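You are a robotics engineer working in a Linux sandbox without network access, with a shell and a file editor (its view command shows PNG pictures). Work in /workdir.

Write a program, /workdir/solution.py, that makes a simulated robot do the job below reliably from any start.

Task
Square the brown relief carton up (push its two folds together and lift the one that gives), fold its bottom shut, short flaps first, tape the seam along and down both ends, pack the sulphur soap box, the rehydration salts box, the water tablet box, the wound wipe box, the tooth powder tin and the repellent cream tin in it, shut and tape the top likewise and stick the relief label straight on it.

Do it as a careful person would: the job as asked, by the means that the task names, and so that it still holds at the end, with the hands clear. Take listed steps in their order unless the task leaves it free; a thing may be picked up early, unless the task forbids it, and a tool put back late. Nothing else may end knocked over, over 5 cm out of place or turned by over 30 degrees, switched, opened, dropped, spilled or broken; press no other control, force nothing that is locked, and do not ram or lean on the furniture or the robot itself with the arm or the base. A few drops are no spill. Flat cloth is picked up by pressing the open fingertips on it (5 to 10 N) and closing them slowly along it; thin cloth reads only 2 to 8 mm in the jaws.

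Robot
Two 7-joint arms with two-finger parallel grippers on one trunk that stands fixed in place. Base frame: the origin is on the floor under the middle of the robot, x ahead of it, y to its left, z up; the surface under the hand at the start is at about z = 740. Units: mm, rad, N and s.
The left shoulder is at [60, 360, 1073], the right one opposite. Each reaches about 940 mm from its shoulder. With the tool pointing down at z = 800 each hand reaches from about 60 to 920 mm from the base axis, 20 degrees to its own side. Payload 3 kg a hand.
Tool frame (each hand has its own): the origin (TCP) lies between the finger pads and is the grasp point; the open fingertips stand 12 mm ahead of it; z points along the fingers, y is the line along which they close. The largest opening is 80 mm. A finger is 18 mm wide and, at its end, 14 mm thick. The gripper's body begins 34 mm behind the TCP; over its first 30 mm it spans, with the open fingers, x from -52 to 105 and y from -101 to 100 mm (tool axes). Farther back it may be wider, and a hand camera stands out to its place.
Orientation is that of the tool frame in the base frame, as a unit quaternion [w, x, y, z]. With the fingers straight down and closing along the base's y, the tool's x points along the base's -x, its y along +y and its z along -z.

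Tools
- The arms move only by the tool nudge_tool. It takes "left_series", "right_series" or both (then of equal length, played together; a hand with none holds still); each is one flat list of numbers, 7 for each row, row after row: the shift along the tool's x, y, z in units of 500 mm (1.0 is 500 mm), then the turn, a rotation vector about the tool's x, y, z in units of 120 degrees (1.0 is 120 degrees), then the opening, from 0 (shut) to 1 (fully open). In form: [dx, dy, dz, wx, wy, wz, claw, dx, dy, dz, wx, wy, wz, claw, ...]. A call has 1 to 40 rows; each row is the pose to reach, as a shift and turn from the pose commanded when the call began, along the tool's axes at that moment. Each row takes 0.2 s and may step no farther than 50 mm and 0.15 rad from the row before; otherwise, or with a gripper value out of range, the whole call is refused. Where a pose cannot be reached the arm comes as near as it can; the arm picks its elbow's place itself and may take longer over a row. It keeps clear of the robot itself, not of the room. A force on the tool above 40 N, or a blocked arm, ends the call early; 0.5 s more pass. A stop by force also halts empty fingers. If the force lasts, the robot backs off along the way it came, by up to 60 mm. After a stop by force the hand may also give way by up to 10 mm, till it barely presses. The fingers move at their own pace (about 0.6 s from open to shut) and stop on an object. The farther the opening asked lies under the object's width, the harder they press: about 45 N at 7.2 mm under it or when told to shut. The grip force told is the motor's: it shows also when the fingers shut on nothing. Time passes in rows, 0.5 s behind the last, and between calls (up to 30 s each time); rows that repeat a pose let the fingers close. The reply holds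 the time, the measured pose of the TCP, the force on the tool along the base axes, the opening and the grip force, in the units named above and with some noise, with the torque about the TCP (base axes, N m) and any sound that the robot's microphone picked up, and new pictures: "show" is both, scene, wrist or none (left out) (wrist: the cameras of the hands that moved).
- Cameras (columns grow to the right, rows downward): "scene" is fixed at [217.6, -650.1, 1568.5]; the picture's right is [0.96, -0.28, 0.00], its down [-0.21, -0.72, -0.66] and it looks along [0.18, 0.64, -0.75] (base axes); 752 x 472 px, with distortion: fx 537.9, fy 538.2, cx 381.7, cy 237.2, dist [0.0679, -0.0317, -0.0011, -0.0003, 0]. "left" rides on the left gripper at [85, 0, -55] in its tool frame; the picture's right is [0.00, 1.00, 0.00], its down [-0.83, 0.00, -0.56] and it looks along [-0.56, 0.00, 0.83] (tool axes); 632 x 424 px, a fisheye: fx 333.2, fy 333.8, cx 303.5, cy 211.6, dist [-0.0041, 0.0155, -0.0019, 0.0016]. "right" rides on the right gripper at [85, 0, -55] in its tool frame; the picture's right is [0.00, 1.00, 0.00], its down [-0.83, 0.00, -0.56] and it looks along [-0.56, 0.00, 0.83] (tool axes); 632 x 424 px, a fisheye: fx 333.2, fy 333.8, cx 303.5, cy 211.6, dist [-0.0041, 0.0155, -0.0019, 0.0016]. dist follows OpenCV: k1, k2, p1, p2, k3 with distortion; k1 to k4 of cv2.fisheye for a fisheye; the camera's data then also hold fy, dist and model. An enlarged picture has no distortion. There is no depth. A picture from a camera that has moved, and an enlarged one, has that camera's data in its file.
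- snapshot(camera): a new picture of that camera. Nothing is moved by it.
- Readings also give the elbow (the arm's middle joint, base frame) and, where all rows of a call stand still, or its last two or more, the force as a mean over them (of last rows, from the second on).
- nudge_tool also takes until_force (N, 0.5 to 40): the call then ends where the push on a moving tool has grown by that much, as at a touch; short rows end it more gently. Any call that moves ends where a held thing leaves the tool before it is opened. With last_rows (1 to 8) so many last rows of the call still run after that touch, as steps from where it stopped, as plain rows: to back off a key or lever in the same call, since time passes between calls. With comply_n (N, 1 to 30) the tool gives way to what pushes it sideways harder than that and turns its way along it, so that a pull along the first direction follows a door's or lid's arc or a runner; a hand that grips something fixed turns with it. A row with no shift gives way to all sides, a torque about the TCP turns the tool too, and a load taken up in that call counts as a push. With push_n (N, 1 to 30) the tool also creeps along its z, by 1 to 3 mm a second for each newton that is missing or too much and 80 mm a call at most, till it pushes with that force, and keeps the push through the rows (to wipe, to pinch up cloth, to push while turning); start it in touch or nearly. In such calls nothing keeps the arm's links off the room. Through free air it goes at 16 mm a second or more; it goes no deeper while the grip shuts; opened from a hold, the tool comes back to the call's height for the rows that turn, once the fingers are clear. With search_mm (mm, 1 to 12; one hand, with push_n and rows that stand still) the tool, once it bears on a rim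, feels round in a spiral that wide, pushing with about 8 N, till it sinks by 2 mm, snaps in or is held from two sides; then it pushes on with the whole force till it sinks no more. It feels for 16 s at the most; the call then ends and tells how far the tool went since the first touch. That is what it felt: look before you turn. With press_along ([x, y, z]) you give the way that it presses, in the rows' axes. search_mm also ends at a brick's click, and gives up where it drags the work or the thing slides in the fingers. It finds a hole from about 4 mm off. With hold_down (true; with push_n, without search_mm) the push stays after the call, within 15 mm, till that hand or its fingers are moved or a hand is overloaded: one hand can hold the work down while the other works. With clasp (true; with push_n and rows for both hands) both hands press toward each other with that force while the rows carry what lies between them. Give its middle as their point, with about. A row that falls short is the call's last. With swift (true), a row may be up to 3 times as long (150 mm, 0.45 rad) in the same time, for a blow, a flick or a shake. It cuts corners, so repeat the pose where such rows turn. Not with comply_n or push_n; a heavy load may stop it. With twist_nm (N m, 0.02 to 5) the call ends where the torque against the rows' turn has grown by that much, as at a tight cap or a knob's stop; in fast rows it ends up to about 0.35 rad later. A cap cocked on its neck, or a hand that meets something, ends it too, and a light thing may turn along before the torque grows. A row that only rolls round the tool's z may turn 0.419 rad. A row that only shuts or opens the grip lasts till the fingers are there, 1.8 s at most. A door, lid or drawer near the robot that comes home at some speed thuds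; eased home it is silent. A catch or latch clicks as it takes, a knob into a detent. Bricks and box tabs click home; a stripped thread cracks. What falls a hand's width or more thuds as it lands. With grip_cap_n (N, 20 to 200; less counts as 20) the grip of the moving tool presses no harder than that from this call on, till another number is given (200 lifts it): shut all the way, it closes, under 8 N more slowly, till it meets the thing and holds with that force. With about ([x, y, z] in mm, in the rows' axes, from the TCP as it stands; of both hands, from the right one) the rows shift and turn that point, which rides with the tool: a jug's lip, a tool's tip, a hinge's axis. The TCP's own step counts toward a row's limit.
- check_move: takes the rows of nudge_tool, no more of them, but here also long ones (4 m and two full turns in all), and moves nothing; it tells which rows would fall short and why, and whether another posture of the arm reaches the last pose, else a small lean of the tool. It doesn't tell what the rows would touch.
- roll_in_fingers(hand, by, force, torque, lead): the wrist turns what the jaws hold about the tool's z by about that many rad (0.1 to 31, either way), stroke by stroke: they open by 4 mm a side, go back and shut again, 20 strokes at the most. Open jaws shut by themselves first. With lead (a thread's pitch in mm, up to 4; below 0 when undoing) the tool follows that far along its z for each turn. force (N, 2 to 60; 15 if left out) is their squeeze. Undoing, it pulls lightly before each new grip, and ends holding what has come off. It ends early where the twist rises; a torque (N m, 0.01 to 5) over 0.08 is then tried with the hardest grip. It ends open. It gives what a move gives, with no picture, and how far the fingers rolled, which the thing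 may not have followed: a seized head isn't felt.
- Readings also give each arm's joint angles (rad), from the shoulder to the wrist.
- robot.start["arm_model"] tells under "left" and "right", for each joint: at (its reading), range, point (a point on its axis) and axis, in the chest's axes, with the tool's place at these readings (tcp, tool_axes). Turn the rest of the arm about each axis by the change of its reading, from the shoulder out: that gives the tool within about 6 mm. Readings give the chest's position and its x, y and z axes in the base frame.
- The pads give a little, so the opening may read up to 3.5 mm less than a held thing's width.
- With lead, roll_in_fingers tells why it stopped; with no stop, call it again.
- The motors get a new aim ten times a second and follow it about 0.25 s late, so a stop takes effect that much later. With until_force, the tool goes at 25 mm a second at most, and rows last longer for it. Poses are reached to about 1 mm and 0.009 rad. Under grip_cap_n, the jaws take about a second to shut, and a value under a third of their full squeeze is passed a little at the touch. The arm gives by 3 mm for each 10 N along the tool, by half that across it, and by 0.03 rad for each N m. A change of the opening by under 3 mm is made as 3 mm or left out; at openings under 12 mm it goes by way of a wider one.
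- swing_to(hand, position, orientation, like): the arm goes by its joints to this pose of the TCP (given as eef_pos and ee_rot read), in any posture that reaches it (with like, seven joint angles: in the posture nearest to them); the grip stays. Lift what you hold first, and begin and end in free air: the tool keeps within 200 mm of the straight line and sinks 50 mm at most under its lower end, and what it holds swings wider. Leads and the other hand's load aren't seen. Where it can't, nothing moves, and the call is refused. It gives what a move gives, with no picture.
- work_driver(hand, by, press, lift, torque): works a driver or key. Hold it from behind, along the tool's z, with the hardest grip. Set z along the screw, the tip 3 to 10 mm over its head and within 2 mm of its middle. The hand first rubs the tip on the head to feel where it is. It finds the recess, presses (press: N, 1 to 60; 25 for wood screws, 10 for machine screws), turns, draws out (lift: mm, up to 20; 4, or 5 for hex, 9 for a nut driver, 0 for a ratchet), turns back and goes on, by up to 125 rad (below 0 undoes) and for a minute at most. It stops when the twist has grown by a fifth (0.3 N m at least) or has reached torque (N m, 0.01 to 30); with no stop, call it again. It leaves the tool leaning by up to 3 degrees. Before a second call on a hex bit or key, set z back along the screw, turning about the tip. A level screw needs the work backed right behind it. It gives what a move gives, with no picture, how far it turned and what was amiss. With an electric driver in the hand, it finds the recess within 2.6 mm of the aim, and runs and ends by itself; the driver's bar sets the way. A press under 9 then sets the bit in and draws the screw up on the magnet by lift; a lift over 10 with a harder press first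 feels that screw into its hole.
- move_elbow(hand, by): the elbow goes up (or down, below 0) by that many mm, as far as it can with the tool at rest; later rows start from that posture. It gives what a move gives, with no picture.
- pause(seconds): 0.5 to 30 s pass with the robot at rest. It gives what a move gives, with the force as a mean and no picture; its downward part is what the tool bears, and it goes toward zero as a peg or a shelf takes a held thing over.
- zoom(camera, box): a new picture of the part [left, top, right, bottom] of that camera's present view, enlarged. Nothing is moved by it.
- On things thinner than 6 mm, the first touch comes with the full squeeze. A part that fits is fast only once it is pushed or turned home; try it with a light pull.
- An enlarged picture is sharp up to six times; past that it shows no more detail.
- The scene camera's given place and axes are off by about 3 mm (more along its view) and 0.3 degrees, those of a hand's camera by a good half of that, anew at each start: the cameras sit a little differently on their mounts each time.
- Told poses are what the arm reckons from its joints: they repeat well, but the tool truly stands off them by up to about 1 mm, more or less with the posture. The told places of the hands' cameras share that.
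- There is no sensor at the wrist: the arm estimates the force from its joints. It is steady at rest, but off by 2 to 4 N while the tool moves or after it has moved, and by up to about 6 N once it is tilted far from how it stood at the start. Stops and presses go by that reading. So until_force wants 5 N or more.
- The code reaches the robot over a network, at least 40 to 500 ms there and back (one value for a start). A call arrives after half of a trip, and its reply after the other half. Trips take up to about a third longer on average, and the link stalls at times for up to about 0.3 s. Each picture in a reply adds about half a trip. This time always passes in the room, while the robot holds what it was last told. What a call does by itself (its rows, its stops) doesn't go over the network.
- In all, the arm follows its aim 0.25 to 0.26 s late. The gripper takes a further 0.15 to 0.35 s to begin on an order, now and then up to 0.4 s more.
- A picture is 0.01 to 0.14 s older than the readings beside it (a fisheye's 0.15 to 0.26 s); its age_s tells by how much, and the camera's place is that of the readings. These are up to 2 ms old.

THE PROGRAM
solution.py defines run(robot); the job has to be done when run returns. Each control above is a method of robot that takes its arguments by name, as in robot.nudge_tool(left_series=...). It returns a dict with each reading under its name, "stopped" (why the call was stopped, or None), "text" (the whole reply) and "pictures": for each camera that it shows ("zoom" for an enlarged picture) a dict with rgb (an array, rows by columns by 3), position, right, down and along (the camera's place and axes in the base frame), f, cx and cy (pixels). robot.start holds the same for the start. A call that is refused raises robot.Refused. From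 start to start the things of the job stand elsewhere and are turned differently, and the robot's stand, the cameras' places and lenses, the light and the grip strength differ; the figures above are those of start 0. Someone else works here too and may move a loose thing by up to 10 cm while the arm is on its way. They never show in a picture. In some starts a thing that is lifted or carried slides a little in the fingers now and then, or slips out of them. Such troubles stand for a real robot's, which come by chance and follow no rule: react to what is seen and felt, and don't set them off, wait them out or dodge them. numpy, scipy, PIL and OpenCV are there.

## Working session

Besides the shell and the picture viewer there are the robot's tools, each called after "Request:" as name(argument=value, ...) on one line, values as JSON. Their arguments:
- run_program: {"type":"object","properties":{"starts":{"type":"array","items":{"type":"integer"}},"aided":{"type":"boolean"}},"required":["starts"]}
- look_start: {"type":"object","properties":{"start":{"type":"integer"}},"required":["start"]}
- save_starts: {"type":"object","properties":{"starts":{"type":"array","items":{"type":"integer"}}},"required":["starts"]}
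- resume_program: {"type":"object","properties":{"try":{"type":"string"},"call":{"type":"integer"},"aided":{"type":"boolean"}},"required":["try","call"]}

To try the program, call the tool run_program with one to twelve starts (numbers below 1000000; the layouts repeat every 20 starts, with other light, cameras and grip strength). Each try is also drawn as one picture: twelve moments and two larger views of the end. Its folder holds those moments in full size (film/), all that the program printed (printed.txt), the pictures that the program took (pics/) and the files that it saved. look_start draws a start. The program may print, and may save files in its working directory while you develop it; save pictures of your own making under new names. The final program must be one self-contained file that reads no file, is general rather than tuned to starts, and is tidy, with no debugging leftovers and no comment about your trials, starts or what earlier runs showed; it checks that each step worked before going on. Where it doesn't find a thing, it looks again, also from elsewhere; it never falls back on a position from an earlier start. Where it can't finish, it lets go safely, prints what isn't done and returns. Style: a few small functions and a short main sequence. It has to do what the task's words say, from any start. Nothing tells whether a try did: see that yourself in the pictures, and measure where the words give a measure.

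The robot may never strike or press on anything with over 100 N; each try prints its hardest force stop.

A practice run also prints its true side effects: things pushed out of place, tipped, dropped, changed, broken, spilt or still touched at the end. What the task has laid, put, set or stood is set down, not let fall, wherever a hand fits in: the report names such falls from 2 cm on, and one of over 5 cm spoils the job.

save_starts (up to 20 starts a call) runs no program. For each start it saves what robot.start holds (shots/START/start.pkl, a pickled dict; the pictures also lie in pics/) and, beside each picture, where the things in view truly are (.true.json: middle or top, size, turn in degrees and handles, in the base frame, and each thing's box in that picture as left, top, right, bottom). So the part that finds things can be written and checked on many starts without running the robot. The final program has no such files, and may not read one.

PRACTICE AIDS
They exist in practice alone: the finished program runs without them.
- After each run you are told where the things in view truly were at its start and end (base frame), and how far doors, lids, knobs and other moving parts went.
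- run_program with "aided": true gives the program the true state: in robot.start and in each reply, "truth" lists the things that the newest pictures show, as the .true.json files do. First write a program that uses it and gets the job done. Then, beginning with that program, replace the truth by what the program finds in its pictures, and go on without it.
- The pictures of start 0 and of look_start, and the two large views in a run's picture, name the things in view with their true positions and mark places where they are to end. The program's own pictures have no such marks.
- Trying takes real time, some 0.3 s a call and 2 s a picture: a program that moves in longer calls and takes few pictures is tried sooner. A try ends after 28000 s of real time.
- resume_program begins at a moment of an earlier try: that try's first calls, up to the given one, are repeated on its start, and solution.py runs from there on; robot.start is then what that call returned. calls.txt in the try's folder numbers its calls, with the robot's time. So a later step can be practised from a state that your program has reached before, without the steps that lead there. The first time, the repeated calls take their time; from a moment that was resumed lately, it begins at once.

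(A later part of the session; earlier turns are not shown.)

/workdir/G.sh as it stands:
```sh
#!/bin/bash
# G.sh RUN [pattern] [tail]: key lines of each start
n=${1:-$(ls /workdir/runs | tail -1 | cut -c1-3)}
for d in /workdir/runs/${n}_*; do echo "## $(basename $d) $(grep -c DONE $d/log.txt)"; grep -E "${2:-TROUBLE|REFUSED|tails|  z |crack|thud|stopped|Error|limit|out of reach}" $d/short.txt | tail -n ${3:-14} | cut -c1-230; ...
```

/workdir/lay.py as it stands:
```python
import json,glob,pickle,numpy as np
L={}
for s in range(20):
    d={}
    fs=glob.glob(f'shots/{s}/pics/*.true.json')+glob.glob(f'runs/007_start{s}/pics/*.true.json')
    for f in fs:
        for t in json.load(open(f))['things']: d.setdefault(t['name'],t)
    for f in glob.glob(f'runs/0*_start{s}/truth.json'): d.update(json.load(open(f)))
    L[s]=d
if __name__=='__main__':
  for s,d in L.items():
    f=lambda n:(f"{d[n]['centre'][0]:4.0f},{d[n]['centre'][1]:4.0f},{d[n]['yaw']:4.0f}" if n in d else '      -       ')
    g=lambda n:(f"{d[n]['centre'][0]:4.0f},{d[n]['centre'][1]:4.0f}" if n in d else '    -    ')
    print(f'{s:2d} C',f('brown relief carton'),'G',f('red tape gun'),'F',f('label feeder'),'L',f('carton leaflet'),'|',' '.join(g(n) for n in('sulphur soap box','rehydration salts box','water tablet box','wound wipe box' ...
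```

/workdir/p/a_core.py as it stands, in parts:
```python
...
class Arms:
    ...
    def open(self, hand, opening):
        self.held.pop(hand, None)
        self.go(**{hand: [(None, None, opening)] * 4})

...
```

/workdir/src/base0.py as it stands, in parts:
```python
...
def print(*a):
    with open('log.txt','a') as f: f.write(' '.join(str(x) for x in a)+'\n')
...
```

```bash
cd /workdir && cat p/f_pack.py p/g_label.py p/z_dev.py src/full.py src/st.py
```

```text
# ---------------------------------------------------------------- packing

DEPTH = 14.0                    # how far the fingertips reach down a thing's sides
OPEN_CARTON = (226, 360, 190)   # the room that it takes with its flaps
COLUMN = Place(*SHOULDER["left"], 0), (200, 200, 400)


def rest(arms, hand):
    arms.travel(hand, (vec(450, 540 * SIDE[hand], 1100), down(0), 80))


def hand_for(place):
    return "left" if reach("left", place.o) > 330 else "right"


def grasps(size, plain):
    """Ways to hold a thing, in its own frame. A plain one is upright, central and across its width."""
    is_round = size[0] == size[1]
    for turn in range(0, 360, 15 if is_round else 180 if plain else 90):
        along, across = size[:2] if turn % 180 == 0 else size[1::-1]
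        shifts = (0,) if plain or is_round else (0, -along / 4, along / 4)
        leans = [(0, 0)] if plain else product((0, -25, 25), (0, -14, 14))
        for shift, (pitch, roll) in product(shifts, leans):
            if across < 73:
                yield (vec(shift * cos(turn), shift * sin(turn), size[2] - DEPTH + abs(roll) / 7),
                       rot(Z, turn) @ rot(Y, pitch) @ rot(X, roll) @ down(0), min(80, across + 20))


def ease(hand, pose, blocks):
    """The room round a hand, less a little for a twisted wrist and for leaning."""
    points, turn = hand_points(pose), abs(twist(hand, pose))
    free = min(room(points, blocks), 4 * (points[:, 2].min() - TABLE), 16)
    cramped = turn > 150 or not 325 < reach(hand, pose[0] - 250 * pose[1][:, 2]) < 790
    return free - 99 * cramped - turn / 60 - 8 * abs(pose[1][2, 1]) - abs(pose[1][2, 0])


def best_grasp(place, size, blocks, plain):
    options = [(ease(hand_for(place), place.tips(*grasp), blocks), grasp) for grasp in grasps(size, plain)]
    return max(options, key=lambda option: option[0])


def choose_grasp(place, size, blocks):
    """A plain grasp where there is room for one, else the roomiest; and whether it is plain."""
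    (free, plain), (most, other) = (best_grasp(place, size, blocks, plain) for plain in (True, False))
    return (plain, True) if free > min(4, most - 2) else (other, False)


def take_over(arms, hand):
    """Sends the other hand out of the way."""
    for other, _ in HANDS:
        if other != hand and abs(arms.aim[other][0][1]) < 520:
            rest(arms, other)
    return hand


def relocate(arms, bench, name, *places):
    """Looks all round for one of the goods that is not where it was."""
    for place in (*places, bench.goods[name][0], bench.spot, bench.label.moved(-60, 200)):
        pics = list(survey(arms, take_over(arms, hand_for(place)), place))
        found = find_stray(pics, lambda p: bench.holds(p) & near(place, 330)(p) & (p[..., 1] > bench.spot.o[1] - 230),
                           *GOODS[name])
        if found:
            bench.goods[name] = found
            return
    raise Trouble(f"the {name} is nowhere to be seen")


def grab(arms, bench, name, obstacles):
    """Looks for one of the goods and grips it; gives the hand, the grasp and whether that is plain."""
    blocks = bench.blocks(name) + obstacles
    for _ in range(6):
        was, size = bench.goods[name]
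        hand = take_over(arms, hand_for(was))
        grasp, plain = choose_grasp(was, size, blocks)
        arms.travel(hand, lifted(was.tips(*grasp), 90))
        found = find_good(arms.look(hand), near(was, 60), GOODS[name][0], size, was.z)
        if not found or not near(was, 20)(found[0].o):
            relocate(arms, bench, name)
            continue
        turn = 0 if size[0] == size[1] else wrap(found[0].yaw - was.yaw, 180)
        place = Place(*found[0].o[:2], was.yaw + turn, was.z)
        bench.goods[name], pose = (place, size), place.tips(*grasp)
        if room(hand_points(pose), blocks) < min(3, room(hand_points(was.tips(*grasp)), blocks) - 1):
            continue
        arms.go(**{hand: [lifted(pose, 90), lifted(pose, DEPTH + 12)]})
        if not arms.go(**{hand: pose}, step=5, until_force=10) and arms.grip(hand, 20) > size[1] - 6:
            return hand, grasp, plain
        arms.open(hand, pose[2])
    raise Trouble(f"the {name} could not be picked up")


def put_down(arms, hand, pose, above):
    """Carries the held thing over a pose, lowers it till it touches and lets go."""
    arms.travel(hand, lifted((*pose[:2], 0), above))
    arms.go(**{hand: lifted((*pose[:2], 0), -4)}, step=3, until_force=6)
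    arms.open(hand, pose[2])
    arms.go(**{hand: arms.raised(hand, 240)}, slack=80)


def free_place(bench, name, hand, grasp, blocks):
    """A place nearby where a thing can be set down as it is held and then gripped plainly."""
    def worth(to):
        free = min(ease(hand, to.tips(*grasp), blocks), room(good_shape(size)(to)[0], blocks),
                   best_grasp(to, size, blocks, True)[0])
        return min(free, 12) - np.linalg.norm(to.o - place.o) / 100

    place, size = bench.goods[name]
    spots = [Place(bench.front + dx, y, yaw) for dx in range(55, 380, 30)
             for y in np.arange(bench.left - 55, bench.label.o[1] - 60, -30) for yaw in range(0, 360, 45)]
    return max((to for to in spots if 340 < reach(hand, to.o) < 740 and room(to.o[None], blocks) > 40), key=worth)


def set_aside(arms, bench, name, hand, grasp, obstacles):
    """Puts the held thing down where the hand has room."""
    to = free_place(bench, name, hand, grasp, bench.blocks(name) + obstacles)
    put_down(arms, hand, to.tips(*grasp), 25)
    bench.goods[name] = to, bench.goods[name][1]


def recover(arms, bench, name, hand):
    """After a slip, finds where the thing has come to rest."""
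    below = Place(*arms.aim[hand][0][:2], 0)
    arms.open(hand, 80)
    relocate(arms, bench, name, below)


def in_the_way(bench, name):
    place, size = bench.goods[name]
    return (near(bench.spot, 200)(place.o) or room(place.o[None], bench.taken()) < 0
            or best_grasp(place, size, [(bench.spot, OPEN_CARTON)], True)[0] < 6)


def make_room(arms, bench):
    """Moves the goods that lie too near to where the carton is going to stand."""
    for name in [*GOODS] * 3:
        if in_the_way(bench, name):
            hand, grasp, _ = grab(arms, bench, name, [COLUMN])
            try:
                set_aside(arms, bench, name, hand, grasp, [COLUMN, *bench.taken()])
            except Slipped:
                recover(arms, bench, name, hand)


def rests_on(corner, size, packed):
    """The height above the bench at which a thing and the fingers come to rest in the carton."""
    points = block(corner, np.linspace(-0.5, 0.5, 5) * size[0], np.linspace(-0.5, 0.5, 5) * (size[1] + 30), (0,))
    return max([FLOOR] + [place.z + h for place, (l, w, h) in packed if room(points, [(place, (l, w, 999))]) < 0])


def stow(arms, bench, name, hand, box, packed):
    """Sets the held thing down where it will lie lowest, in one of the three corners that the arm has room for."""
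    size = _, width, height = bench.goods[name][1]
    z, row, column = min((rests_on(box.moved(45 * row, 45 * column), size, packed), row, column)
                         for row, column in ((-1, SIDE[hand]), (1, -1), (1, 1)))
    lean = np.interp(z + height, (32, 36, 38, 40, 64), (16, 15, 10, 8, 3))
    at = vec(row * 45, column * (45 - (height - DEPTH) * sin(lean)), FLOOR + height - DEPTH + width / 2 * sin(lean))
    R = rot(X, column * lean) @ down(0 if row > 0 else -180)
    put_down(arms, hand, box.tips(at, R, width + 10), z - FLOOR + 30)
    corner = box.moved(45 * row, 45 * column)
    bench.goods[name] = Place(*corner.o[:2], box.yaw, z), size
    if not find_good(arms.look(hand), near(corner, 50), GOODS[name][0], size, z):
        relocate(arms, bench, name)


def next_good(bench, obstacles):
    """The boxes come before the tins, and among them the one with the most room."""
    return max([name for name in bench.goods if "box" in name] or bench.goods,
               key=lambda name: best_grasp(*bench.goods[name], bench.blocks(name) + obstacles, True)[0])


def pack(arms, bench, box):
    packed = []
    for _ in range(24):
        obstacles = [COLUMN, (box, OPEN_CARTON)]
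        name = next_good(bench, obstacles)
        hand, grasp, plain = grab(arms, bench, name, obstacles)
        try:
            if plain:
                stow(arms, bench, name, hand, box, packed)
            else:
                set_aside(arms, bench, name, hand, grasp, obstacles)
        except Slipped:
            recover(arms, bench, name, hand)
            box = find_box(arms, box, RIM, SPLAYED)[0]
        if room(bench.goods[name][0].o[None], [(box, (2 * LONG, 2 * WIDE, RIM))]) < 0:
            packed.append(bench.goods.pop(name))
        if not bench.goods:
            return find_box(arms, box, RIM, SPLAYED)[0]
    raise Trouble("the goods could not all be packed")

# ---------------------------------------------------------------- labelling

TOP = RIM + 2.5


def pinch(label, x, z, pitch, opening=None):
    """Left hand pose at the label's near end, one finger above it and one below."""
    return label.tips((x, 0, z), rot(Y, pitch - 90) @ down(-90), opening)


def turn_shut_carton(arms, box, by):
    """A fingertip on each long wall turns the carton clockwise."""
    def pushers(turn, gap, z):
        b = box.moved(turn=turn)
        return {h: b.tips((s * 75, s * (WIDE + 9 + gap), z), rot(X, -s * 10) @ down(-s * 90), 0) for h, s in HANDS}

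    arms.both([pushers(0, 25, 220), pushers(0, 12, 68)])
    arms.both([pushers(turn, 0, 68) for turn in np.linspace(0, by, 15)], step=10)
    arms.both([pushers(by, 12, 68), pushers(by, 25, 220)])
    return find_box(arms, box.moved(turn=by), RIM, (90, 90, 90, 90))[0]


def take_label(arms, label):
    label = search(arms, "left", label, find_label)
    arms.swing("left", pinch(label, -90, 220, 40), [.3, .3, .6, 2.4, -2, .8, .8])
    arms.go(left=[pinch(label, -80, 150, 40, 44), pinch(label, -60, 84, 40)])
    arms.go(left=pinch(label, -38, 84, 40), step=8)
    arms.go(left=pinch(label, -38, 90, 40, 20), step=8)
    arms.open("left", 12)
    arms.grip("left")
    arms.go(left=[pinch(label, -35, 105, 40), pinch(label, -25, 135, 40), pinch(label, -25, 190, 40)], step=6)


def lay_label(arms, label):
    """Lays the label's far end down, holds it there and lets the rest follow."""
    R = rot(Y, 28) @ down(180)
    arms.go(left=pinch(label, -6, TOP + 130, 42), right=label.tips((60, -300, 280), down(180), 50))
    arms.go(left=pinch(label, -6, TOP + 85, 42))
    arms.go(left=[pinch(label, x, TOP + z, 42) for x, z in ((-6, 72), (-20, 52), (-31, 28))], step=4)
    arms.go(right=[label.tips((70, -60, TOP + 130), R), label.tips((40, 0, TOP + 30), R)])
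    arms.go(right=label.tips((38, 0, TOP + 8), R), step=8)
    arms.press("right", [STILL] * 8, -Z, 8, hold_down=True)
    arms.open("left", 20)
    arms.go(left=pinch(label, -60, TOP + 42, 42), step=3)
    arms.go(left=[pinch(label, -110, TOP + 110, 42), pinch(label.moved(0, 200), -60, TOP + 200, 42)])
    for x in (40, 15, -15, -42):
        arms.go(right=[arms.shifted("right", 15 * Z), label.tips((x, 0, TOP + 15), down(180), 44),
                       label.tips((x, 0, TOP + 3), down(180))], step=15)
        arms.press("right", [STILL] * 8, -Z, 10)


def stick_label(arms, bench, box):
    box = turn_shut_carton(arms, box, -55)
    take_label(arms, bench.label)
    lay_label(arms, box.moved(0, 46))
    label, _, match, _ = fit(carton_views(arms, box), "white", label_shape(TOP), [(*box(0, 46, 0)[:2], box.yaw)], (10, 10, 6))
    if match < 0.6 or abs(label.yaw - box.yaw) > 6:
        raise Trouble("the label is not straight on the carton")


# ======== dev harness
import json, builtins, pickle
def log(*a):
    with open('log.txt','a') as f: f.write(' '.join(str(x) for x in a)+'\n')
def short(*a):
    log(*a)
    with open('short.txt','a') as f: f.write(' '.join(str(x) for x in a)+'\n')
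SPY=[]; ARMS=[]
class Spy:
    def __init__(s,r): s.r=r; s.start=r.start; s.Refused=r.Refused; s.n=N0; s.truth={}; s.new={}; s.take(r.start); SPY.append(s)
    def take(s,o):
        s.new={t['name']:t for t in o.get('truth',[]) or []}; s.truth.update(s.new)
    def __getattr__(s,k):
        def f(**kw):
            try: o=getattr(s.r,k)(**kw)
            except s.r.Refused as e:
                short('REFUSED',s.n+1,k,kw.get('hand'),str(e)[:200]); raise
            s.n+=1
            if o.get('pictures'): s.take(o)
            hs=[h for h in('left','right') if h+'_series' in kw or kw.get('hand')==h]
            if k in('nudge_tool','swing_to','move_elbow'):
                (short if o['stopped'] and 'as was asked' not in o['stopped'] else log)(f"{s.n}[{o['time']:.0f}]{'S' if k=='swing_to' else ''}"+''.join(f" {h[0]}{np.round(o[h+'_eef_pos']).astype(int).tolist()} F{np.round(o[h+'_force']).astype(int).tolist()}"+(f" w{o[h+'_grip_width']}" if o[h+'_grip_force']>2 else '')+(f" q{np.round(o[h+'_joint angles'],1).tolist()}" if not QUIET else '') for h in hs).replace(', ',','),(o['stopped'] or '')[8:130])
            ex=[l for l in o['text'].split('\n') if not l.startswith(('left_','right_','time','chest','left joints','right joints','stops so far','stopped in'))]
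            if ex and k not in('zoom','snapshot'): short(f'   {s.n} TEXT',str(ex)[:200])
            return o
        return f
def P(p): return f"({p.o[0]:.0f},{p.o[1]:.0f},{p.yaw:.1f})" if p else 'None'
def dump(b):
    short('edges',*np.round([b.front,b.right,b.left,b.back]),'open',P(b.opening),'park',P(b.park),'spot',P(b.spot),'worth %.0f'%b.worth(b.spot))
    json.dump(SPY[0].truth,open('truth.json','w')); pickle.dump(({**ARMS[0].squint,'gain':ARMS[0].gain},{k:(v.o[0],v.o[1],v.yaw) for k,v in vars(b).items() if isinstance(v,Place)},{k:(v.o[0],v.o[1],v.yaw) for k,(v,_) in b.goods.items()},[b.front,b.right,b.left,b.back]),open('bench.pkl','wb'))
def tr(new,*more):
    out=[]
    for n,t in new.items():
        if n=='brown relief carton' and 'carton' in more: out.append(f"C{t['centre']} y{t['yaw']} t{t['tilt']}")
        elif n.endswith('inside') and 'carton' in more: out.append(f"I{t['top']}")
        elif 'now' in t and 'carton' in more:
            if abs(t['now'])>1.5: out.append(f"{''.join(w[0] if w!='back' else 'k' for w in n[20:].split())} {t['now']:.0f}")
        elif 'now' not in t and 'carton' not in n and any(m in n for m in more): out.append(f"{t.get('centre')} y{t.get('yaw')} t{t.get('tilt')}")
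    return ' '.join(sorted(out)).replace('.0','').replace(', ',',')
def T(a,*more):
    a.robot.snapshot(camera='scene'); short('   T',tr(SPY[0].new,*more))
_fit=fit
def fit(pics,colour,shape,guesses,steps,glossy=False):
    r=_fit(pics,colour,shape,guesses,steps,glossy)
    key={'card':'carton','white':'relief label','yellow':'soap','blue':'water','orange':'salts','green':'wipe','purple':'repellent','red':'tooth' if glossy else 'gun'}[colour]
    short(f'  fit@{SPY[0].n}',key,P(r[0]),np.round(r[1]).astype(int).tolist() or '','%.2f'%r[2],*([int(r[3])] if len(steps)==4 and glossy else []),'|',tr(SPY[0].new,key))
    views,scores,solids=DBG.pop(); ims=[]
    for v in views:
        im=np.uint8(np.clip(cv2.cvtColor(cv2.merge([v.hue,v.sat,v.val]),cv2.COLOR_HSV2BGR),0,255))
        cv2.drawContours(im,cv2.findContours(v.cover(solids),cv2.RETR_LIST,cv2.CHAIN_APPROX_NONE)[0],-1,(255,0,255),1); ims.append(im)
    cv2.imwrite(f'fit_{SPY[0].n:03d}_{key.split()[-1]}.jpg',np.hstack(ims))
    return r
def traced(name):
    f=globals()[name]
    def g(*a,**k):
        short(f'> {name} @{SPY[0].n}',*[x for x in a if isinstance(x,str)]); return f(*a,**k)
    globals()[name]=g
for _n in 'take_gun move_gun drag_flat square_up tumble tuck_short_flaps steer crease_long_flaps flatten stroke turn_upright grab set_aside stow relocate fold_top turn_shut_carton take_label lay_label'.split():
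    if _n in globals(): traced(_n)
def INHAND(a,n):
    a.go(show="wrist",right=STILL); p=a.picture("right"); pickle.dump((a.now['pictures']['right'],a.pose('right'),a.squint['right'],a.gain['right'],SPY[0].new.get('red tape gun')),open(f'in_{SPY[0].n:03d}{n}.pkl','wb'))
def REP(a,box): log('     rep',(a.force('right')@box.R).round(1),a.width('right'),a.now['right_grip_force'])
def peek(a,cam,box):
    return a.robot.zoom(camera=cam,box=box)['pictures']['zoom']
def run(robot):
    a=Arms(Spy(robot)); ARMS.append(a)
    for h,_ in HANDS:
        a.aim[h]=(*a.pose(h),0 if a.now[h+'_grip_force']>5 else min(80,a.width(h)))
    try: main(a)
    except Trouble as e:
        import traceback; short('TROUBLE',SPY[0].n,e,[f.name+':%d'%f.lineno for f in traceback.extract_tb(e.__traceback__) if f.name not in('g','run','main','go','both')]); robot.snapshot(camera='scene')
    except Exception as e:
        import traceback; short(traceback.format_exc()[-500:]); robot.snapshot(camera='scene')

def restore(a,run):
    sq,pl,goods,e=pickle.load(open(run,'rb')) if isinstance(run,str) else pickle.loads(run)
    a.gain=sq.pop('gain',a.gain); a.squint=sq; b=Bench.__new__(Bench)
    for k,v in pl.items(): setattr(b,k,Place(*v))
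    b.gun_home=b.gun; b.goods={k:(Place(*v),GOODS[k][1]) for k,v in goods.items()}; b.front,b.right,b.left,b.back=e
    b.feeder=[(b.label.moved(28), (120, 118, 76)), (b.label, (110, 91, 76))]
    return b
def CK(a,**ways):
    rows=a.rows({h:w if isinstance(w,list) else [w] for h,w in ways.items()},40)[:40]
    o=a.robot.r.check_move(**{h+'_series':a.series(h,rows) for h in ways})
    return f'{len(rows)} rows: '+' '.join(o['text'].split('\n'))[:170]
def J(a): short('  J',*[np.round(a.now[h+'_joint angles'],2).tolist() for h,_ in HANDS],a.now['left_elbow'],a.now['right_elbow'])
def tails(pics,box,top):
    ims=[]
    for pic,s in zip(pics,(1,-1)):
        pts=box.points(np.array([[(s*LONG,y,top-z) for y in np.arange(-80,80,.5)] for z in np.arange(-10,100,.5)]))
        im=np.uint8(np.clip(1.6*cv2.cvtColor(cv2.merge(sample(pic,pts)),cv2.COLOR_HSV2BGR),0,255))
        for z in (0,50): im[2*z+20,:30]=255
        ims.append(im)
    for pic in pics:
        pts=box.points(np.array([[(x,y,top) for x in np.arange(-120,120,.75)] for y in np.arange(-82.5,82.5,.75)]))
        ims.append(np.uint8(np.clip(1.3*cv2.cvtColor(cv2.merge(sample(pic,pts)),cv2.COLOR_HSV2BGR),0,255)))
    def red(im): h,s,v=cv2.split(cv2.cvtColor(np.float32(im),cv2.COLOR_BGR2HSV)); return s*(1-wrap(h)/60)
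    out=[]
    for im in ims[:2]:
        r=red(im); c=r[:,135:185].mean(1)-r[:,np.r_[60:90,230:260]].mean(1); d=c[60:210]; g=d[:-6]-d[6:]; out.append(round((g.argmax()+63)/2-13))
    for im,sl in ((ims[2],slice(220,290)),(ims[3],slice(30,100))):
        r=red(im)[:,sl].mean(1); k=np.convolve(r,np.ones(64),'same'); out.append(round((k[60:160].argmax().item()+60)*.75-82.5-.4,1))
    short('  tails,centre',out)
    cv2.imwrite(f'tape_{SPY[0].n:03d}.jpg',np.hstack(ims))
_ts=tape_seen
def tape_seen(pics,box,top):
    tails(pics,box,top); r=_ts(pics,box,top); short('  tape',np.round(r,2)); return r
def ZS(a,p,name,half=60):
    pic=a.robot.r.snapshot(camera='scene')['pictures']['scene']
    c=np.array([pic['right'],pic['down'],pic['along']])@(p-pic['position']); u,v=c[:2]/c[2]*pic['f']+[pic['cx'],pic['cy']]
    z=a.robot.r.zoom(camera='scene',box=[int(u-half),int(max(0,v-half*.75)),int(u+half),int(max(0,v-half*.75)+half*1.5)])['pictures']['zoom']; a.robot.n+=2
    cv2.imwrite(f'z_{name}.jpg',z['rgb'][...,::-1])
def main(a):
    b=Bench(a); dump(b)
    make_room(a,b)
    move_gun(a,b,b.park)
    flat=drag_flat(a,b.flat,b.opening)
    tube=square_up(a,flat)
    box=stand_bottom_up(a,tube,b.spot)
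    box=fold_bottom(a,box,b.spot)
    box=tape_shut(a,b,box,UPTURNED,b.park)
    box=turn_upright(a,box)
    box=pack(a,b,box)
    box=fold_top(a,box)
    box=tape_shut(a,b,box,RIM,b.gun_home or b.gun)
    stick_label(a,b,box)
    log('DONE')
def main(a):
    b=B(a); a.held={'right':22}
    box=Place(*BOX)
    stroke(a,box.moved(0,5),crease+3)
    a.go(right=[gun_grip(b.park,300),gun_grip(b.park,20),gun_grip(b.park,1)],step=25); a.open('right',60)
    pics = look_round(a, {h: camera_pose(box(s * 90, 0, crease - 30), box.yaw - 50 - s * 88, 42, 400) for h, s in HANDS})
    box, _ = find_box(a, box, crease, (80, 90, 80, 90), pics)
    tape_seen(pics, box, crease + 3)
```

```bash
cd /workdir && ls runs | tail -30 && ./G.sh 100 "TROUBLE|REFUSED|tails|  z |crack|thud|stopped|Error|limit|out of reach|left the|slipped" 8
```

```text
093_start1
093_start2
093_start4
093_start5
093_start6
094_start6
095_start6
096_start4
097_start0
097_start10
097_start11
097_start2
097_start4
097_start7
097_start8
097_start9
098_start4
099_start11
100_start10
100_start12
100_start2
100_start3
100_start4
100_start5
100_start7
100_start8
101_start12
102_start12
103_start12
104_start12
## 100_start10 0
  z 10.5
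  tails,centre [61, 62, 1.9, -0.4]
  z 9.5
336[839] r[543,-508,1060] F[1,2,1] w0.0 q[-0.8,0.3,0.4,1.7,0.2,1.8,0.2] in row 6 (right hand): the held thing left the tool; the commanded pose is now the measured one
   336 TEXT ['heard: thud']
  tails,centre [90, 90, 1.1, 0.3]
TROUBLE 353 a thing was nowhere to be seen ['tape_shut:981', 'move_gun:888', 'search:537']
## 100_start12 0
  tails,centre [90, 37, 0.3, 1.1]
  z 11.6
  tails,centre [44, 26, 1.1, 0.3]
  z 11.8
  tails,centre [22, 48, 0.3, 0.3]
  z 11.8
  tails,centre [24, 62, 1.1, 1.1]
TROUBLE 310 the tape does not lie as it should ['tape_shut:983']
## 100_start2 1
REFUSED 142 swing_to right it found no way there; nothing moved
  z 9.4
  tails,centre [64, 62, 0.3, -0.4]
287[741] l[665,95,984] F[-1,1,-1] q[0.0,0.3,0.4,2.0,0.4,0.6,-1.2] in row 6 (left hand): the held thing left the tool; the commanded pose is now the measured one
   287 TEXT ['heard: thud']
REFUSED 377 swing_to right it found no way there; nothing moved
  z 7.6
  tails,centre [66, 90, 1.1, -0.4]
## 100_start3 0
  z 12.6
  tails,centre [65, 66, 0.3, 0.3]
  z 11.4
361[880] r[304,-328,970] F[5,3,-4] w23.1 q[-0.7,-0.1,0.2,2.7,0.7,1.7,-0.4] in row 2 (right hand): the force on the tool passed its limit at 42 N (the readings are from after the stop); the commande
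TROUBLE 361 stopped in row 2 (right hand): the force on the tool passed its limit at 42 N (the readings are from after the stop); the commanded pose is now the measured one ['tape_shut:977', 'use_gun:875', '<lambda>:977', 'stroke:
## 100_start4 1
  z 11.8
  tails,centre [66, 64, 0.3, 0.3]
  z 9.9
  tails,centre [72, 75, 1.1, -0.4]
## 100_start5 0
61[107] r[538,-591,860] F[0,0,1] w0.0 q[-1.0,0.3,0.5,2.5,0.1,0.1,-0.6] in row 4 (right hand): the held thing left the tool; the commanded pose is now the measured one
TROUBLE 75 a thing was nowhere to be seen ['move_gun:888', 'search:537']
## 100_start7 0
121[334]S r[399,-646,1026] F[0,2,-1] w0.0 q[-1.0,-0.4,0.3,2.6,0.4,0.7,-1.0] (right hand): the held thing left the tool; the commanded pose is now the measured one
   121 TEXT ['heard: thud', 'stopped (right hand): the held thing left the tool; the commanded pose is now the measured one']
  tails,centre [80, 34, -37.9, 36.4]
TROUBLE 148 a thing was nowhere to be seen ['tape_shut:977', 'use_gun:869', 'take_gun:854', 'search:537']
## 100_start8 0
   98 TEXT ['right hand out of reach, approached as far as the arm can: row 12 (row 12: the arm would meet the other arm; short by 4.0 mm and 0.035 rad)']
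REFUSED 121 swing_to right it found no way there; nothing moved
REFUSED 126 swing_to right it found no way there; nothing moved
   127 TEXT ['right hand out of reach, approached as far as the arm can: row 4 (row 4: the arm would meet the other arm; short by 32.0 mm and 0.0 rad)']
   129 TEXT ['right hand out of reach, approached as far as the arm can: row 1 (row 1: the arm would meet the other arm; short by 30.0 mm and 0.0 rad)']
TROUBLE 129 a pose was out of reach ['tape_shut:977', 'use_gun:869', 'take_gun:859']
```

View /workdir/start0/pics/000_scene.png

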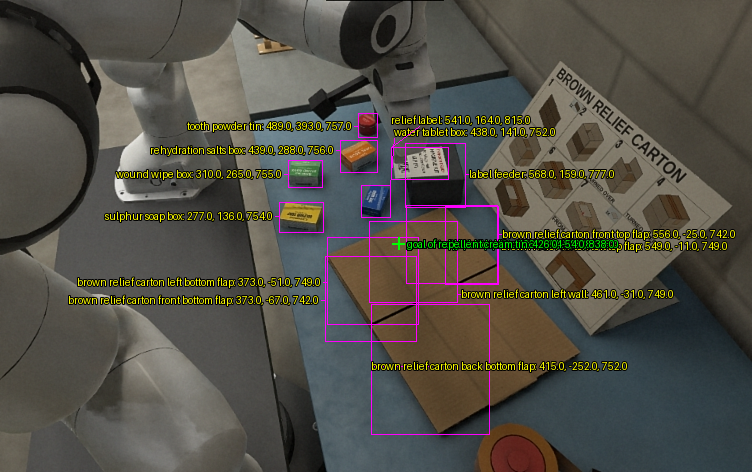

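```bash
cd /workdir && for s in 5 7 10; do echo "## $s"; ls runs/100_start$s runs/100_start$s/pics | tr '\n' ' ' | cut -c1-1500; echo; tail -n 14 runs/100_start$s/short.txt | cut -c1-200; done; cat mont.py
```

```text
## 5
runs/100_start5: bench.pkl calls.txt film film.png fit_008_carton.jpg fit_008_gun.jpg fit_008_label.jpg fit_008_salts.jpg fit_008_soap.jpg fit_008_water.jpg fit_012_repellent.jpg fit_012_tooth.jpg fit_012_water.jpg fit_012_wipe.jpg fit_019_soap.jpg fit_032_tooth.jpg fit_045_gun.jpg fit_049_gun.jpg fit_053_gun.jpg fit_067_gun.jpg fit_071_gun.jpg fit_075_gun.jpg in_057a.jpg in_057a.pkl in_059b.jpg in_059b.pkl log.txt pics printed.txt short.txt solution.py truth.json  runs/100_start5/pics: 000_left.json 000_left.png 000_right.json 000_right.png 000_scene.json 000_scene.png 004_left.json 004_left.png 004_right.json 004_right.png 008_left.json 008_left.png 008_right.json 008_right.png 011_left.json 011_left.png 011_right.json 011_right.png 015_left.json 015_left.png 024_left.json 024_left.png 042_left.json 042_left.png 058_right.json 058_right.png 063_right.json 063_right.png 068_right.json 068_right.png 073_right.json 073_right.png 075_right.json 075_right.png 086_right.json 086_right.png 090_right.json 090_right.png 095_right.json 095_right.png 096_scene.json 096_scene.png 

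> set_aside @22 sulphur soap box left
> grab @28 tooth powder tin
  fit@32 tooth (569,132,0.1)  0.91 | [568,133,757] y-81 t0
> set_aside @35 tooth powder tin left
> move_gun @41
  fit@45 gun (619,-494,-1.3)  0.94 | [616,-495,769] y-2 t0
> take_gun @45
  fit@49 gun (619,-494,-1.6)  0.94 | [616,-495,769] y-2 t0
  fit@53 gun (620,-495,-1.0)  0.87 | [616,-495,769] y-2 t0
61[107] r[538,-591,860] F[0,0,1] w0.0 q[-1.0,0.3,0.5,2.5,0.1,0.1,-0.6] in row 4 (right hand): the held thing left the tool; the commanded pose is now the measured one
  fit@67 gun (553,-599,169.8)  0.41 | [585,-604,786] y-1 t90
  fit@71 gun (546,-599,156.9)  0.42 | [585,-604,786] y-1 t90
  fit@75 gun (549,-601,-182.4)  0.36 | [585,-604,786] y-1 t90
TROUBLE 75 a thing was nowhere to be seen ['move_gun:888', 'search:537']
## 7
runs/100_start7: bench.pkl calls.txt film film.png fit_008_carton.jpg fit_008_gun.jpg fit_008_label.jpg fit_008_salts.jpg fit_008_soap.jpg fit_012_salts.jpg fit_016_repellent.jpg fit_016_salts.jpg fit_016_tooth.jpg fit_016_water.jpg fit_016_wipe.jpg fit_020_gun.jpg fit_024_gun.jpg fit_028_gun.jpg fit_043_gun.jpg fit_047_carton.jpg fit_054_carton.jpg fit_063_carton.jpg fit_075_carton.jpg fit_080_carton.jpg fit_088_carton.jpg fit_094_carton.jpg fit_105_carton.jpg fit_109_gun.jpg fit_113_gun.jpg fit_125_carton.jpg fit_136_carton.jpg fit_140_gun.jpg fit_144_gun.jpg fit_148_gun.jpg in_032a.jpg in_032a.pkl in_034b.jpg in_034b.pkl in_117a.jpg in_117a.pkl in_119b.jpg in_119b.pkl log.txt pics printed.txt short.txt solution.py tape_125.jpg truth.json  runs/100_start7/pics: 000_left.json 000_left.png 000_right.json 000_right.png 000_scene.json 000_scene.png 004_left.json 004_left.png 004_right.json 004_right.png 008_left.json 008_left.png 008_right.json 008_right.png 011_left.json 011_left.png 011_right.json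 011_right.png 016_left.json 016_left.png 021_left.json 021_left.png 026_right.json 026_right.png 030_right.json 030_right.png 035_right.json 035_right.png 040_right.json 040_right.png 043_right.json 043_right.png 054_right.json 054_right.png 059_right.json 059_right.png 068_right.json 068_right.png 081_left.json 081_left.png 081_right.json 081_right.png 097_left.json 097_left.png 097_right.json 097_right.png 104_left.json 104_left.png 104_right.json 104_right.png 113_left.json 113_l

  fit@113 gun (420,-636,0.5)  0.89 | [418,-637,769] y0 t0
> stroke @119
121[334]S r[399,-646,1026] F[0,2,-1] w0.0 q[-1.0,-0.4,0.3,2.6,0.4,0.7,-1.0] (right hand): the held thing left the tool; the commanded pose is now the measured one
   121 TEXT ['heard: thud', 'stopped (right hand): the held thing left the tool; the commanded pose is now the measured one']
  fit@125 carton (484,-195,32.9) [-1, 52, 109, 54, 127] 0.96 | C[430,-114,881] y-148 t90 I[482,-195,921] fbf 54 kbf 54 kw 89 lbf 89 lw 91 rbf 89 rw 91
  tails,centre [80, 34, -37.9, 36.4]
  tape [0. 0. 0.]
> flatten @125
  fit@136 carton (484,-196,33.3) [0, 93, 93, 93, 93] 0.83 | C[430,-114,881] y-147 t90 I[482,-196,921] fbf 90 kbf 90 kw 89 lbf 90 rbf 90 rw 91
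> take_gun @136
  fit@140 gun (325,-789,-138.2)  0.32 | 
  fit@144 gun (296,-814,27.4)  0.24 | 
  fit@148 gun (319,-788,-140.5)  0.36 | 
TROUBLE 148 a thing was nowhere to be seen ['tape_shut:977', 'use_gun:869', 'take_gun:854', 'search:537']
## 10
runs/100_start10: bench.pkl calls.txt film film.png fit_008_carton.jpg fit_008_gun.jpg fit_008_label.jpg fit_008_repellent.jpg fit_008_salts.jpg fit_008_soap.jpg fit_008_tooth.jpg fit_008_water.jpg fit_008_wipe.jpg fit_015_soap.jpg fit_028_gun.jpg fit_032_gun.jpg fit_036_gun.jpg fit_051_gun.jpg fit_055_carton.jpg fit_062_carton.jpg fit_072_carton.jpg fit_084_carton.jpg fit_089_carton.jpg fit_097_carton.jpg fit_103_carton.jpg fit_114_carton.jpg fit_118_gun.jpg fit_122_gun.jpg fit_158_carton.jpg fit_162_gun.jpg fit_175_carton.jpg fit_181_carton.jpg fit_188_salts.jpg fit_198_salts.jpg fit_202_wipe.jpg fit_212_wipe.jpg fit_216_water.jpg fit_226_water.jpg fit_230_soap.jpg fit_240_soap.jpg fit_244_tooth.jpg fit_254_tooth.jpg fit_258_repellent.jpg fit_268_repellent.jpg fit_270_carton.jpg fit_286_carton.jpg fit_297_carton.jpg fit_301_gun.jpg fit_305_gun.jpg fit_341_carton.jpg fit_345_gun.jpg fit_349_gun.jpg fit_353_gun.jpg in_040a.jpg in_040a.pkl in_042b.jpg in_042b.pkl in_126a.jpg in_126a.pkl in_128b.jpg in_128b.pkl in_131c.jpg in_131c.pkl in_150d.jpg in_150d.pkl in_309a.jpg in_309a.pkl in_311b.jpg in_311b.pkl in_314c.jpg in_314c.pkl in_333d.jpg in_333d.pkl log.txt pics printed.txt short.txt solution.py tape_158.jpg tape_341.jpg truth.json  runs/100_start10/pics: 000_left.json 000_left.png 000_right.json 000_right.png 000_scene.json 000_scene.png 004_left.json 004_left.png 004_right.json 004_right.png 008_left.json 008_left.png 008_right.json 008_right.png 011_left.json 011_left.png

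  z 9.5
   326 TEXT ['heard: rip']
   327 TEXT ['heard: rip']
   329 TEXT ['heard: snap']
336[839] r[543,-508,1060] F[1,2,1] w0.0 q[-0.8,0.3,0.4,1.7,0.2,1.8,0.2] in row 6 (right hand): the held thing left the tool; the commanded pose is now the measured one
   336 TEXT ['heard: thud']
  fit@341 carton (473,-251,35.2) [2, 88, 92, 96, 91] 0.97 | C[419,-170,787] y35 t90 I[474,-250,748] ftf 90 ktf 90 ltf 90 lw 91 rtf 90 rw 91
  tails,centre [90, 90, 1.1, 0.3]
  tape [1. 1. 1.]
> move_gun @341
  fit@345 gun (709,-285,-135.5)  0.45 | 
  fit@349 gun (711,-285,-136.8)  0.38 | 
  fit@353 gun (705,-287,-133.2)  0.50 | 
TROUBLE 353 a thing was nowhere to be seen ['tape_shut:981', 'move_gun:888', 'search:537']
import sys,numpy as np
from PIL import Image,ImageDraw
def mont(files,out,cols=2,w=None):
    ims=[Image.open(f).convert('RGB') for f in files]
    if w: ims=[i.resize((w,int(i.height*w/i.width)),Image.LANCZOS) for i in ims]
    W=max(i.width for i in ims);H=max(i.height for i in ims)
    rows=(len(ims)+cols-1)//cols
    M=Image.new('RGB',(W*cols,H*rows))
    for k,(i,f) in enumerate(zip(ims,files)):
        d=ImageDraw.Draw(i); d.text((3,3),f.split('/')[-1],fill=(255,255,0))
        M.paste(i,(k%cols*W,k//cols*H))
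    M.save(out)
if __name__=='__main__':
    import os
    if os.path.exists('/workdir/v/m.png'): os.remove('/workdir/v/m.png')
    a=sys.argv[1:]; cols=int(a[0]); w=int(a[1]); mont(a[2:],'/workdir/v/m.png',cols,w or None)
```

```bash
cd /workdir && ls runs/100_start7/pics/*right.png | tail -4; ls runs/100_start10/pics/*right.png | tail -4; python3 mont.py 3 500 $(ls runs/100_start5/pics/*right.png | tail -3) $(ls runs/100_start7/pics/*right.png | tail -3) $(ls runs/100_start10/pics/*right.png | tail -3)
```

```text
runs/100_start7/pics/168_right.png
runs/100_start7/pics/172_right.png
runs/100_start7/pics/176_right.png
runs/100_start7/pics/180_right.png
runs/100_start10/pics/387_right.png
runs/100_start10/pics/391_right.png
runs/100_start10/pics/396_right.png
runs/100_start10/pics/400_right.png
```

View /workdir/v/m.png

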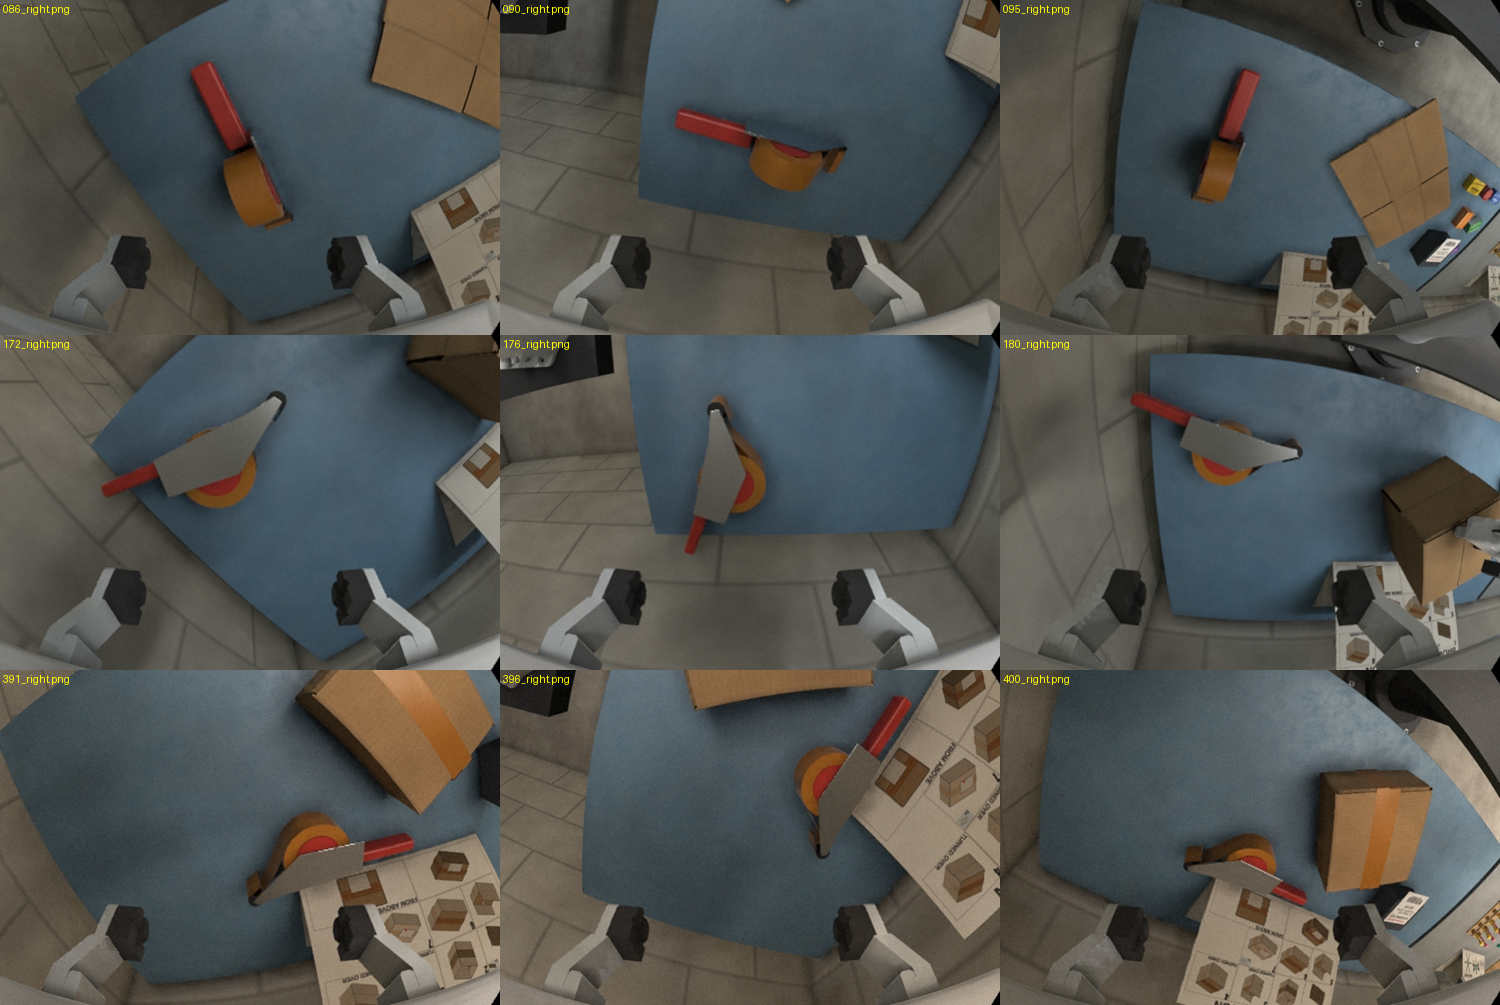

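```bash
cd /workdir && for d in runs/*; do if [ -f $d/log.txt ]; then grep -H "left the tool" $d/log.txt | grep -v TEXT | cut -c1-120; fi; done | sed 's/runs\///; s/\/log.txt//' | tail -50
```

```text
093_start0:150[520] r[307,267,951] F[1,1,2] in row 6 (right hand): the held thing left the tool; the comman
093_start0:TROUBLE 150 stopped in row 6 (right hand): the held thing left the tool; the commanded pose is n
093_start4:148[477] l[487,1,978] F[-1,1,0] in row 10 (left hand): the held thing left the tool; the command
093_start4:TROUBLE 148 stopped in row 10 (left hand): the held thing left the tool; the commanded pose is n
097_start10:100[316]S r[575,-642,1021] F[3,3,-2] w0.0 q[-0.3,0.2,-0.3,2.0,0.1,1.1,-0.2] (right hand): the h
097_start4:87[292] r[478,-660,943] F[3,-2,0] w0.0 q[-0.1,0.0,-0.5,2.5,0.5,0.4,-1.1] in row 4 (right hand): 
100_start10:336[839] r[543,-508,1060] F[1,2,1] w0.0 q[-0.8,0.3,0.4,1.7,0.2,1.8,0.2] in row 6 (right hand): 
100_start2:287[741] l[665,95,984] F[-1,1,-1] q[0.0,0.3,0.4,2.0,0.4,0.6,-1.2] in row 6 (left hand): the held
100_start5:61[107] r[538,-591,860] F[0,0,1] w0.0 q[-1.0,0.3,0.5,2.5,0.1,0.1,-0.6] in row 4 (right hand): th
100_start7:121[334]S r[399,-646,1026] F[0,2,-1] w0.0 q[-1.0,-0.4,0.3,2.6,0.4,0.7,-1.0] (right hand): the he
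```

```bash
cd /workdir && ls runs | awk -F_ '{print $1}' | uniq -c | tail -32 | tr '\n' ' '; echo; cat gunfit.py | head -60; python3 - <<'E'
import json
t=json.load(open('/workdir/runs/100_start5/truth.json'))
print(t['red tape gun']); print([k for k in t])
for k in t:
    if 'leaf' in k or 'instr' in k: print(t[k])
E
```

```text
      1 073       1 074       1 075       1 076       1 077       1 078       1 079       1 080       1 081       1 082       1 083       1 084       1 085       6 086       1 087       1 088       1 089       1 090       1 091       1 092       6 093       1 094       1 095       1 096       8 097       1 098       1 099       8 100       1 101       1 102       1 103       1 104 
from devlib import *
from lay import L
ims=[]
for s in (3,7,11,17):
    d=f'runs/007_start{s}' if s<10 else f'runs/034_start{s}'
    r=loadpic(d+'/pics/002_right'); g=L[s]['red tape gun']
    if s==3: print(g)
    R=rot(Z,g['yaw']); k=.5
    for z in (30,62):
        if s in(11,17): continue
        o=A([*g['centre'][:2],740+z])+R@[-160,100,0]
        im=np.ascontiguousarray(ortho(r,o,R@[k,0,0],R@[0,-k,0],700,400))
        for x in range(-150,190,50): cv2.line(im,(int((x+160)/k),0),(int((x+160)/k),400),(255,255,0) if x else (0,255,0),1)
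        for y in range(-100,101,50): cv2.line(im,(0,int((100-y)/k)),(700,int((100-y)/k)),(255,255,0) if y else (0,255,0),1)
        ims.append(im)
Image.fromarray(np.vstack([np.hstack(ims[i:i+2]) for i in (0,2)])).save('v/m.png')
{'name': 'red tape gun', 'centre': [616.0, -495.0, 769.0], 'size': [307.0, 125.0, 58.0], 'yaw': -2.0, 'tilt': 0, 'foot_top_z': [740.0, 798.0], 'handles': [[523.0, -510.0, 769.0]]}
['brown relief carton', 'sulphur soap box', 'brown relief carton inside', 'rehydration salts box', 'water tablet box', 'wound wipe box', 'tooth powder tin', 'repellent cream tin', 'relief label', 'brown relief carton left bottom flap', 'brown relief carton front bottom flap', 'brown relief carton back bottom flap', 'brown relief carton right bottom flap', 'brown relief carton left wall', 'brown relief carton back wall', 'brown relief carton right wall', 'red tape gun', 'label feeder', 'brown relief carton back top flap']
```

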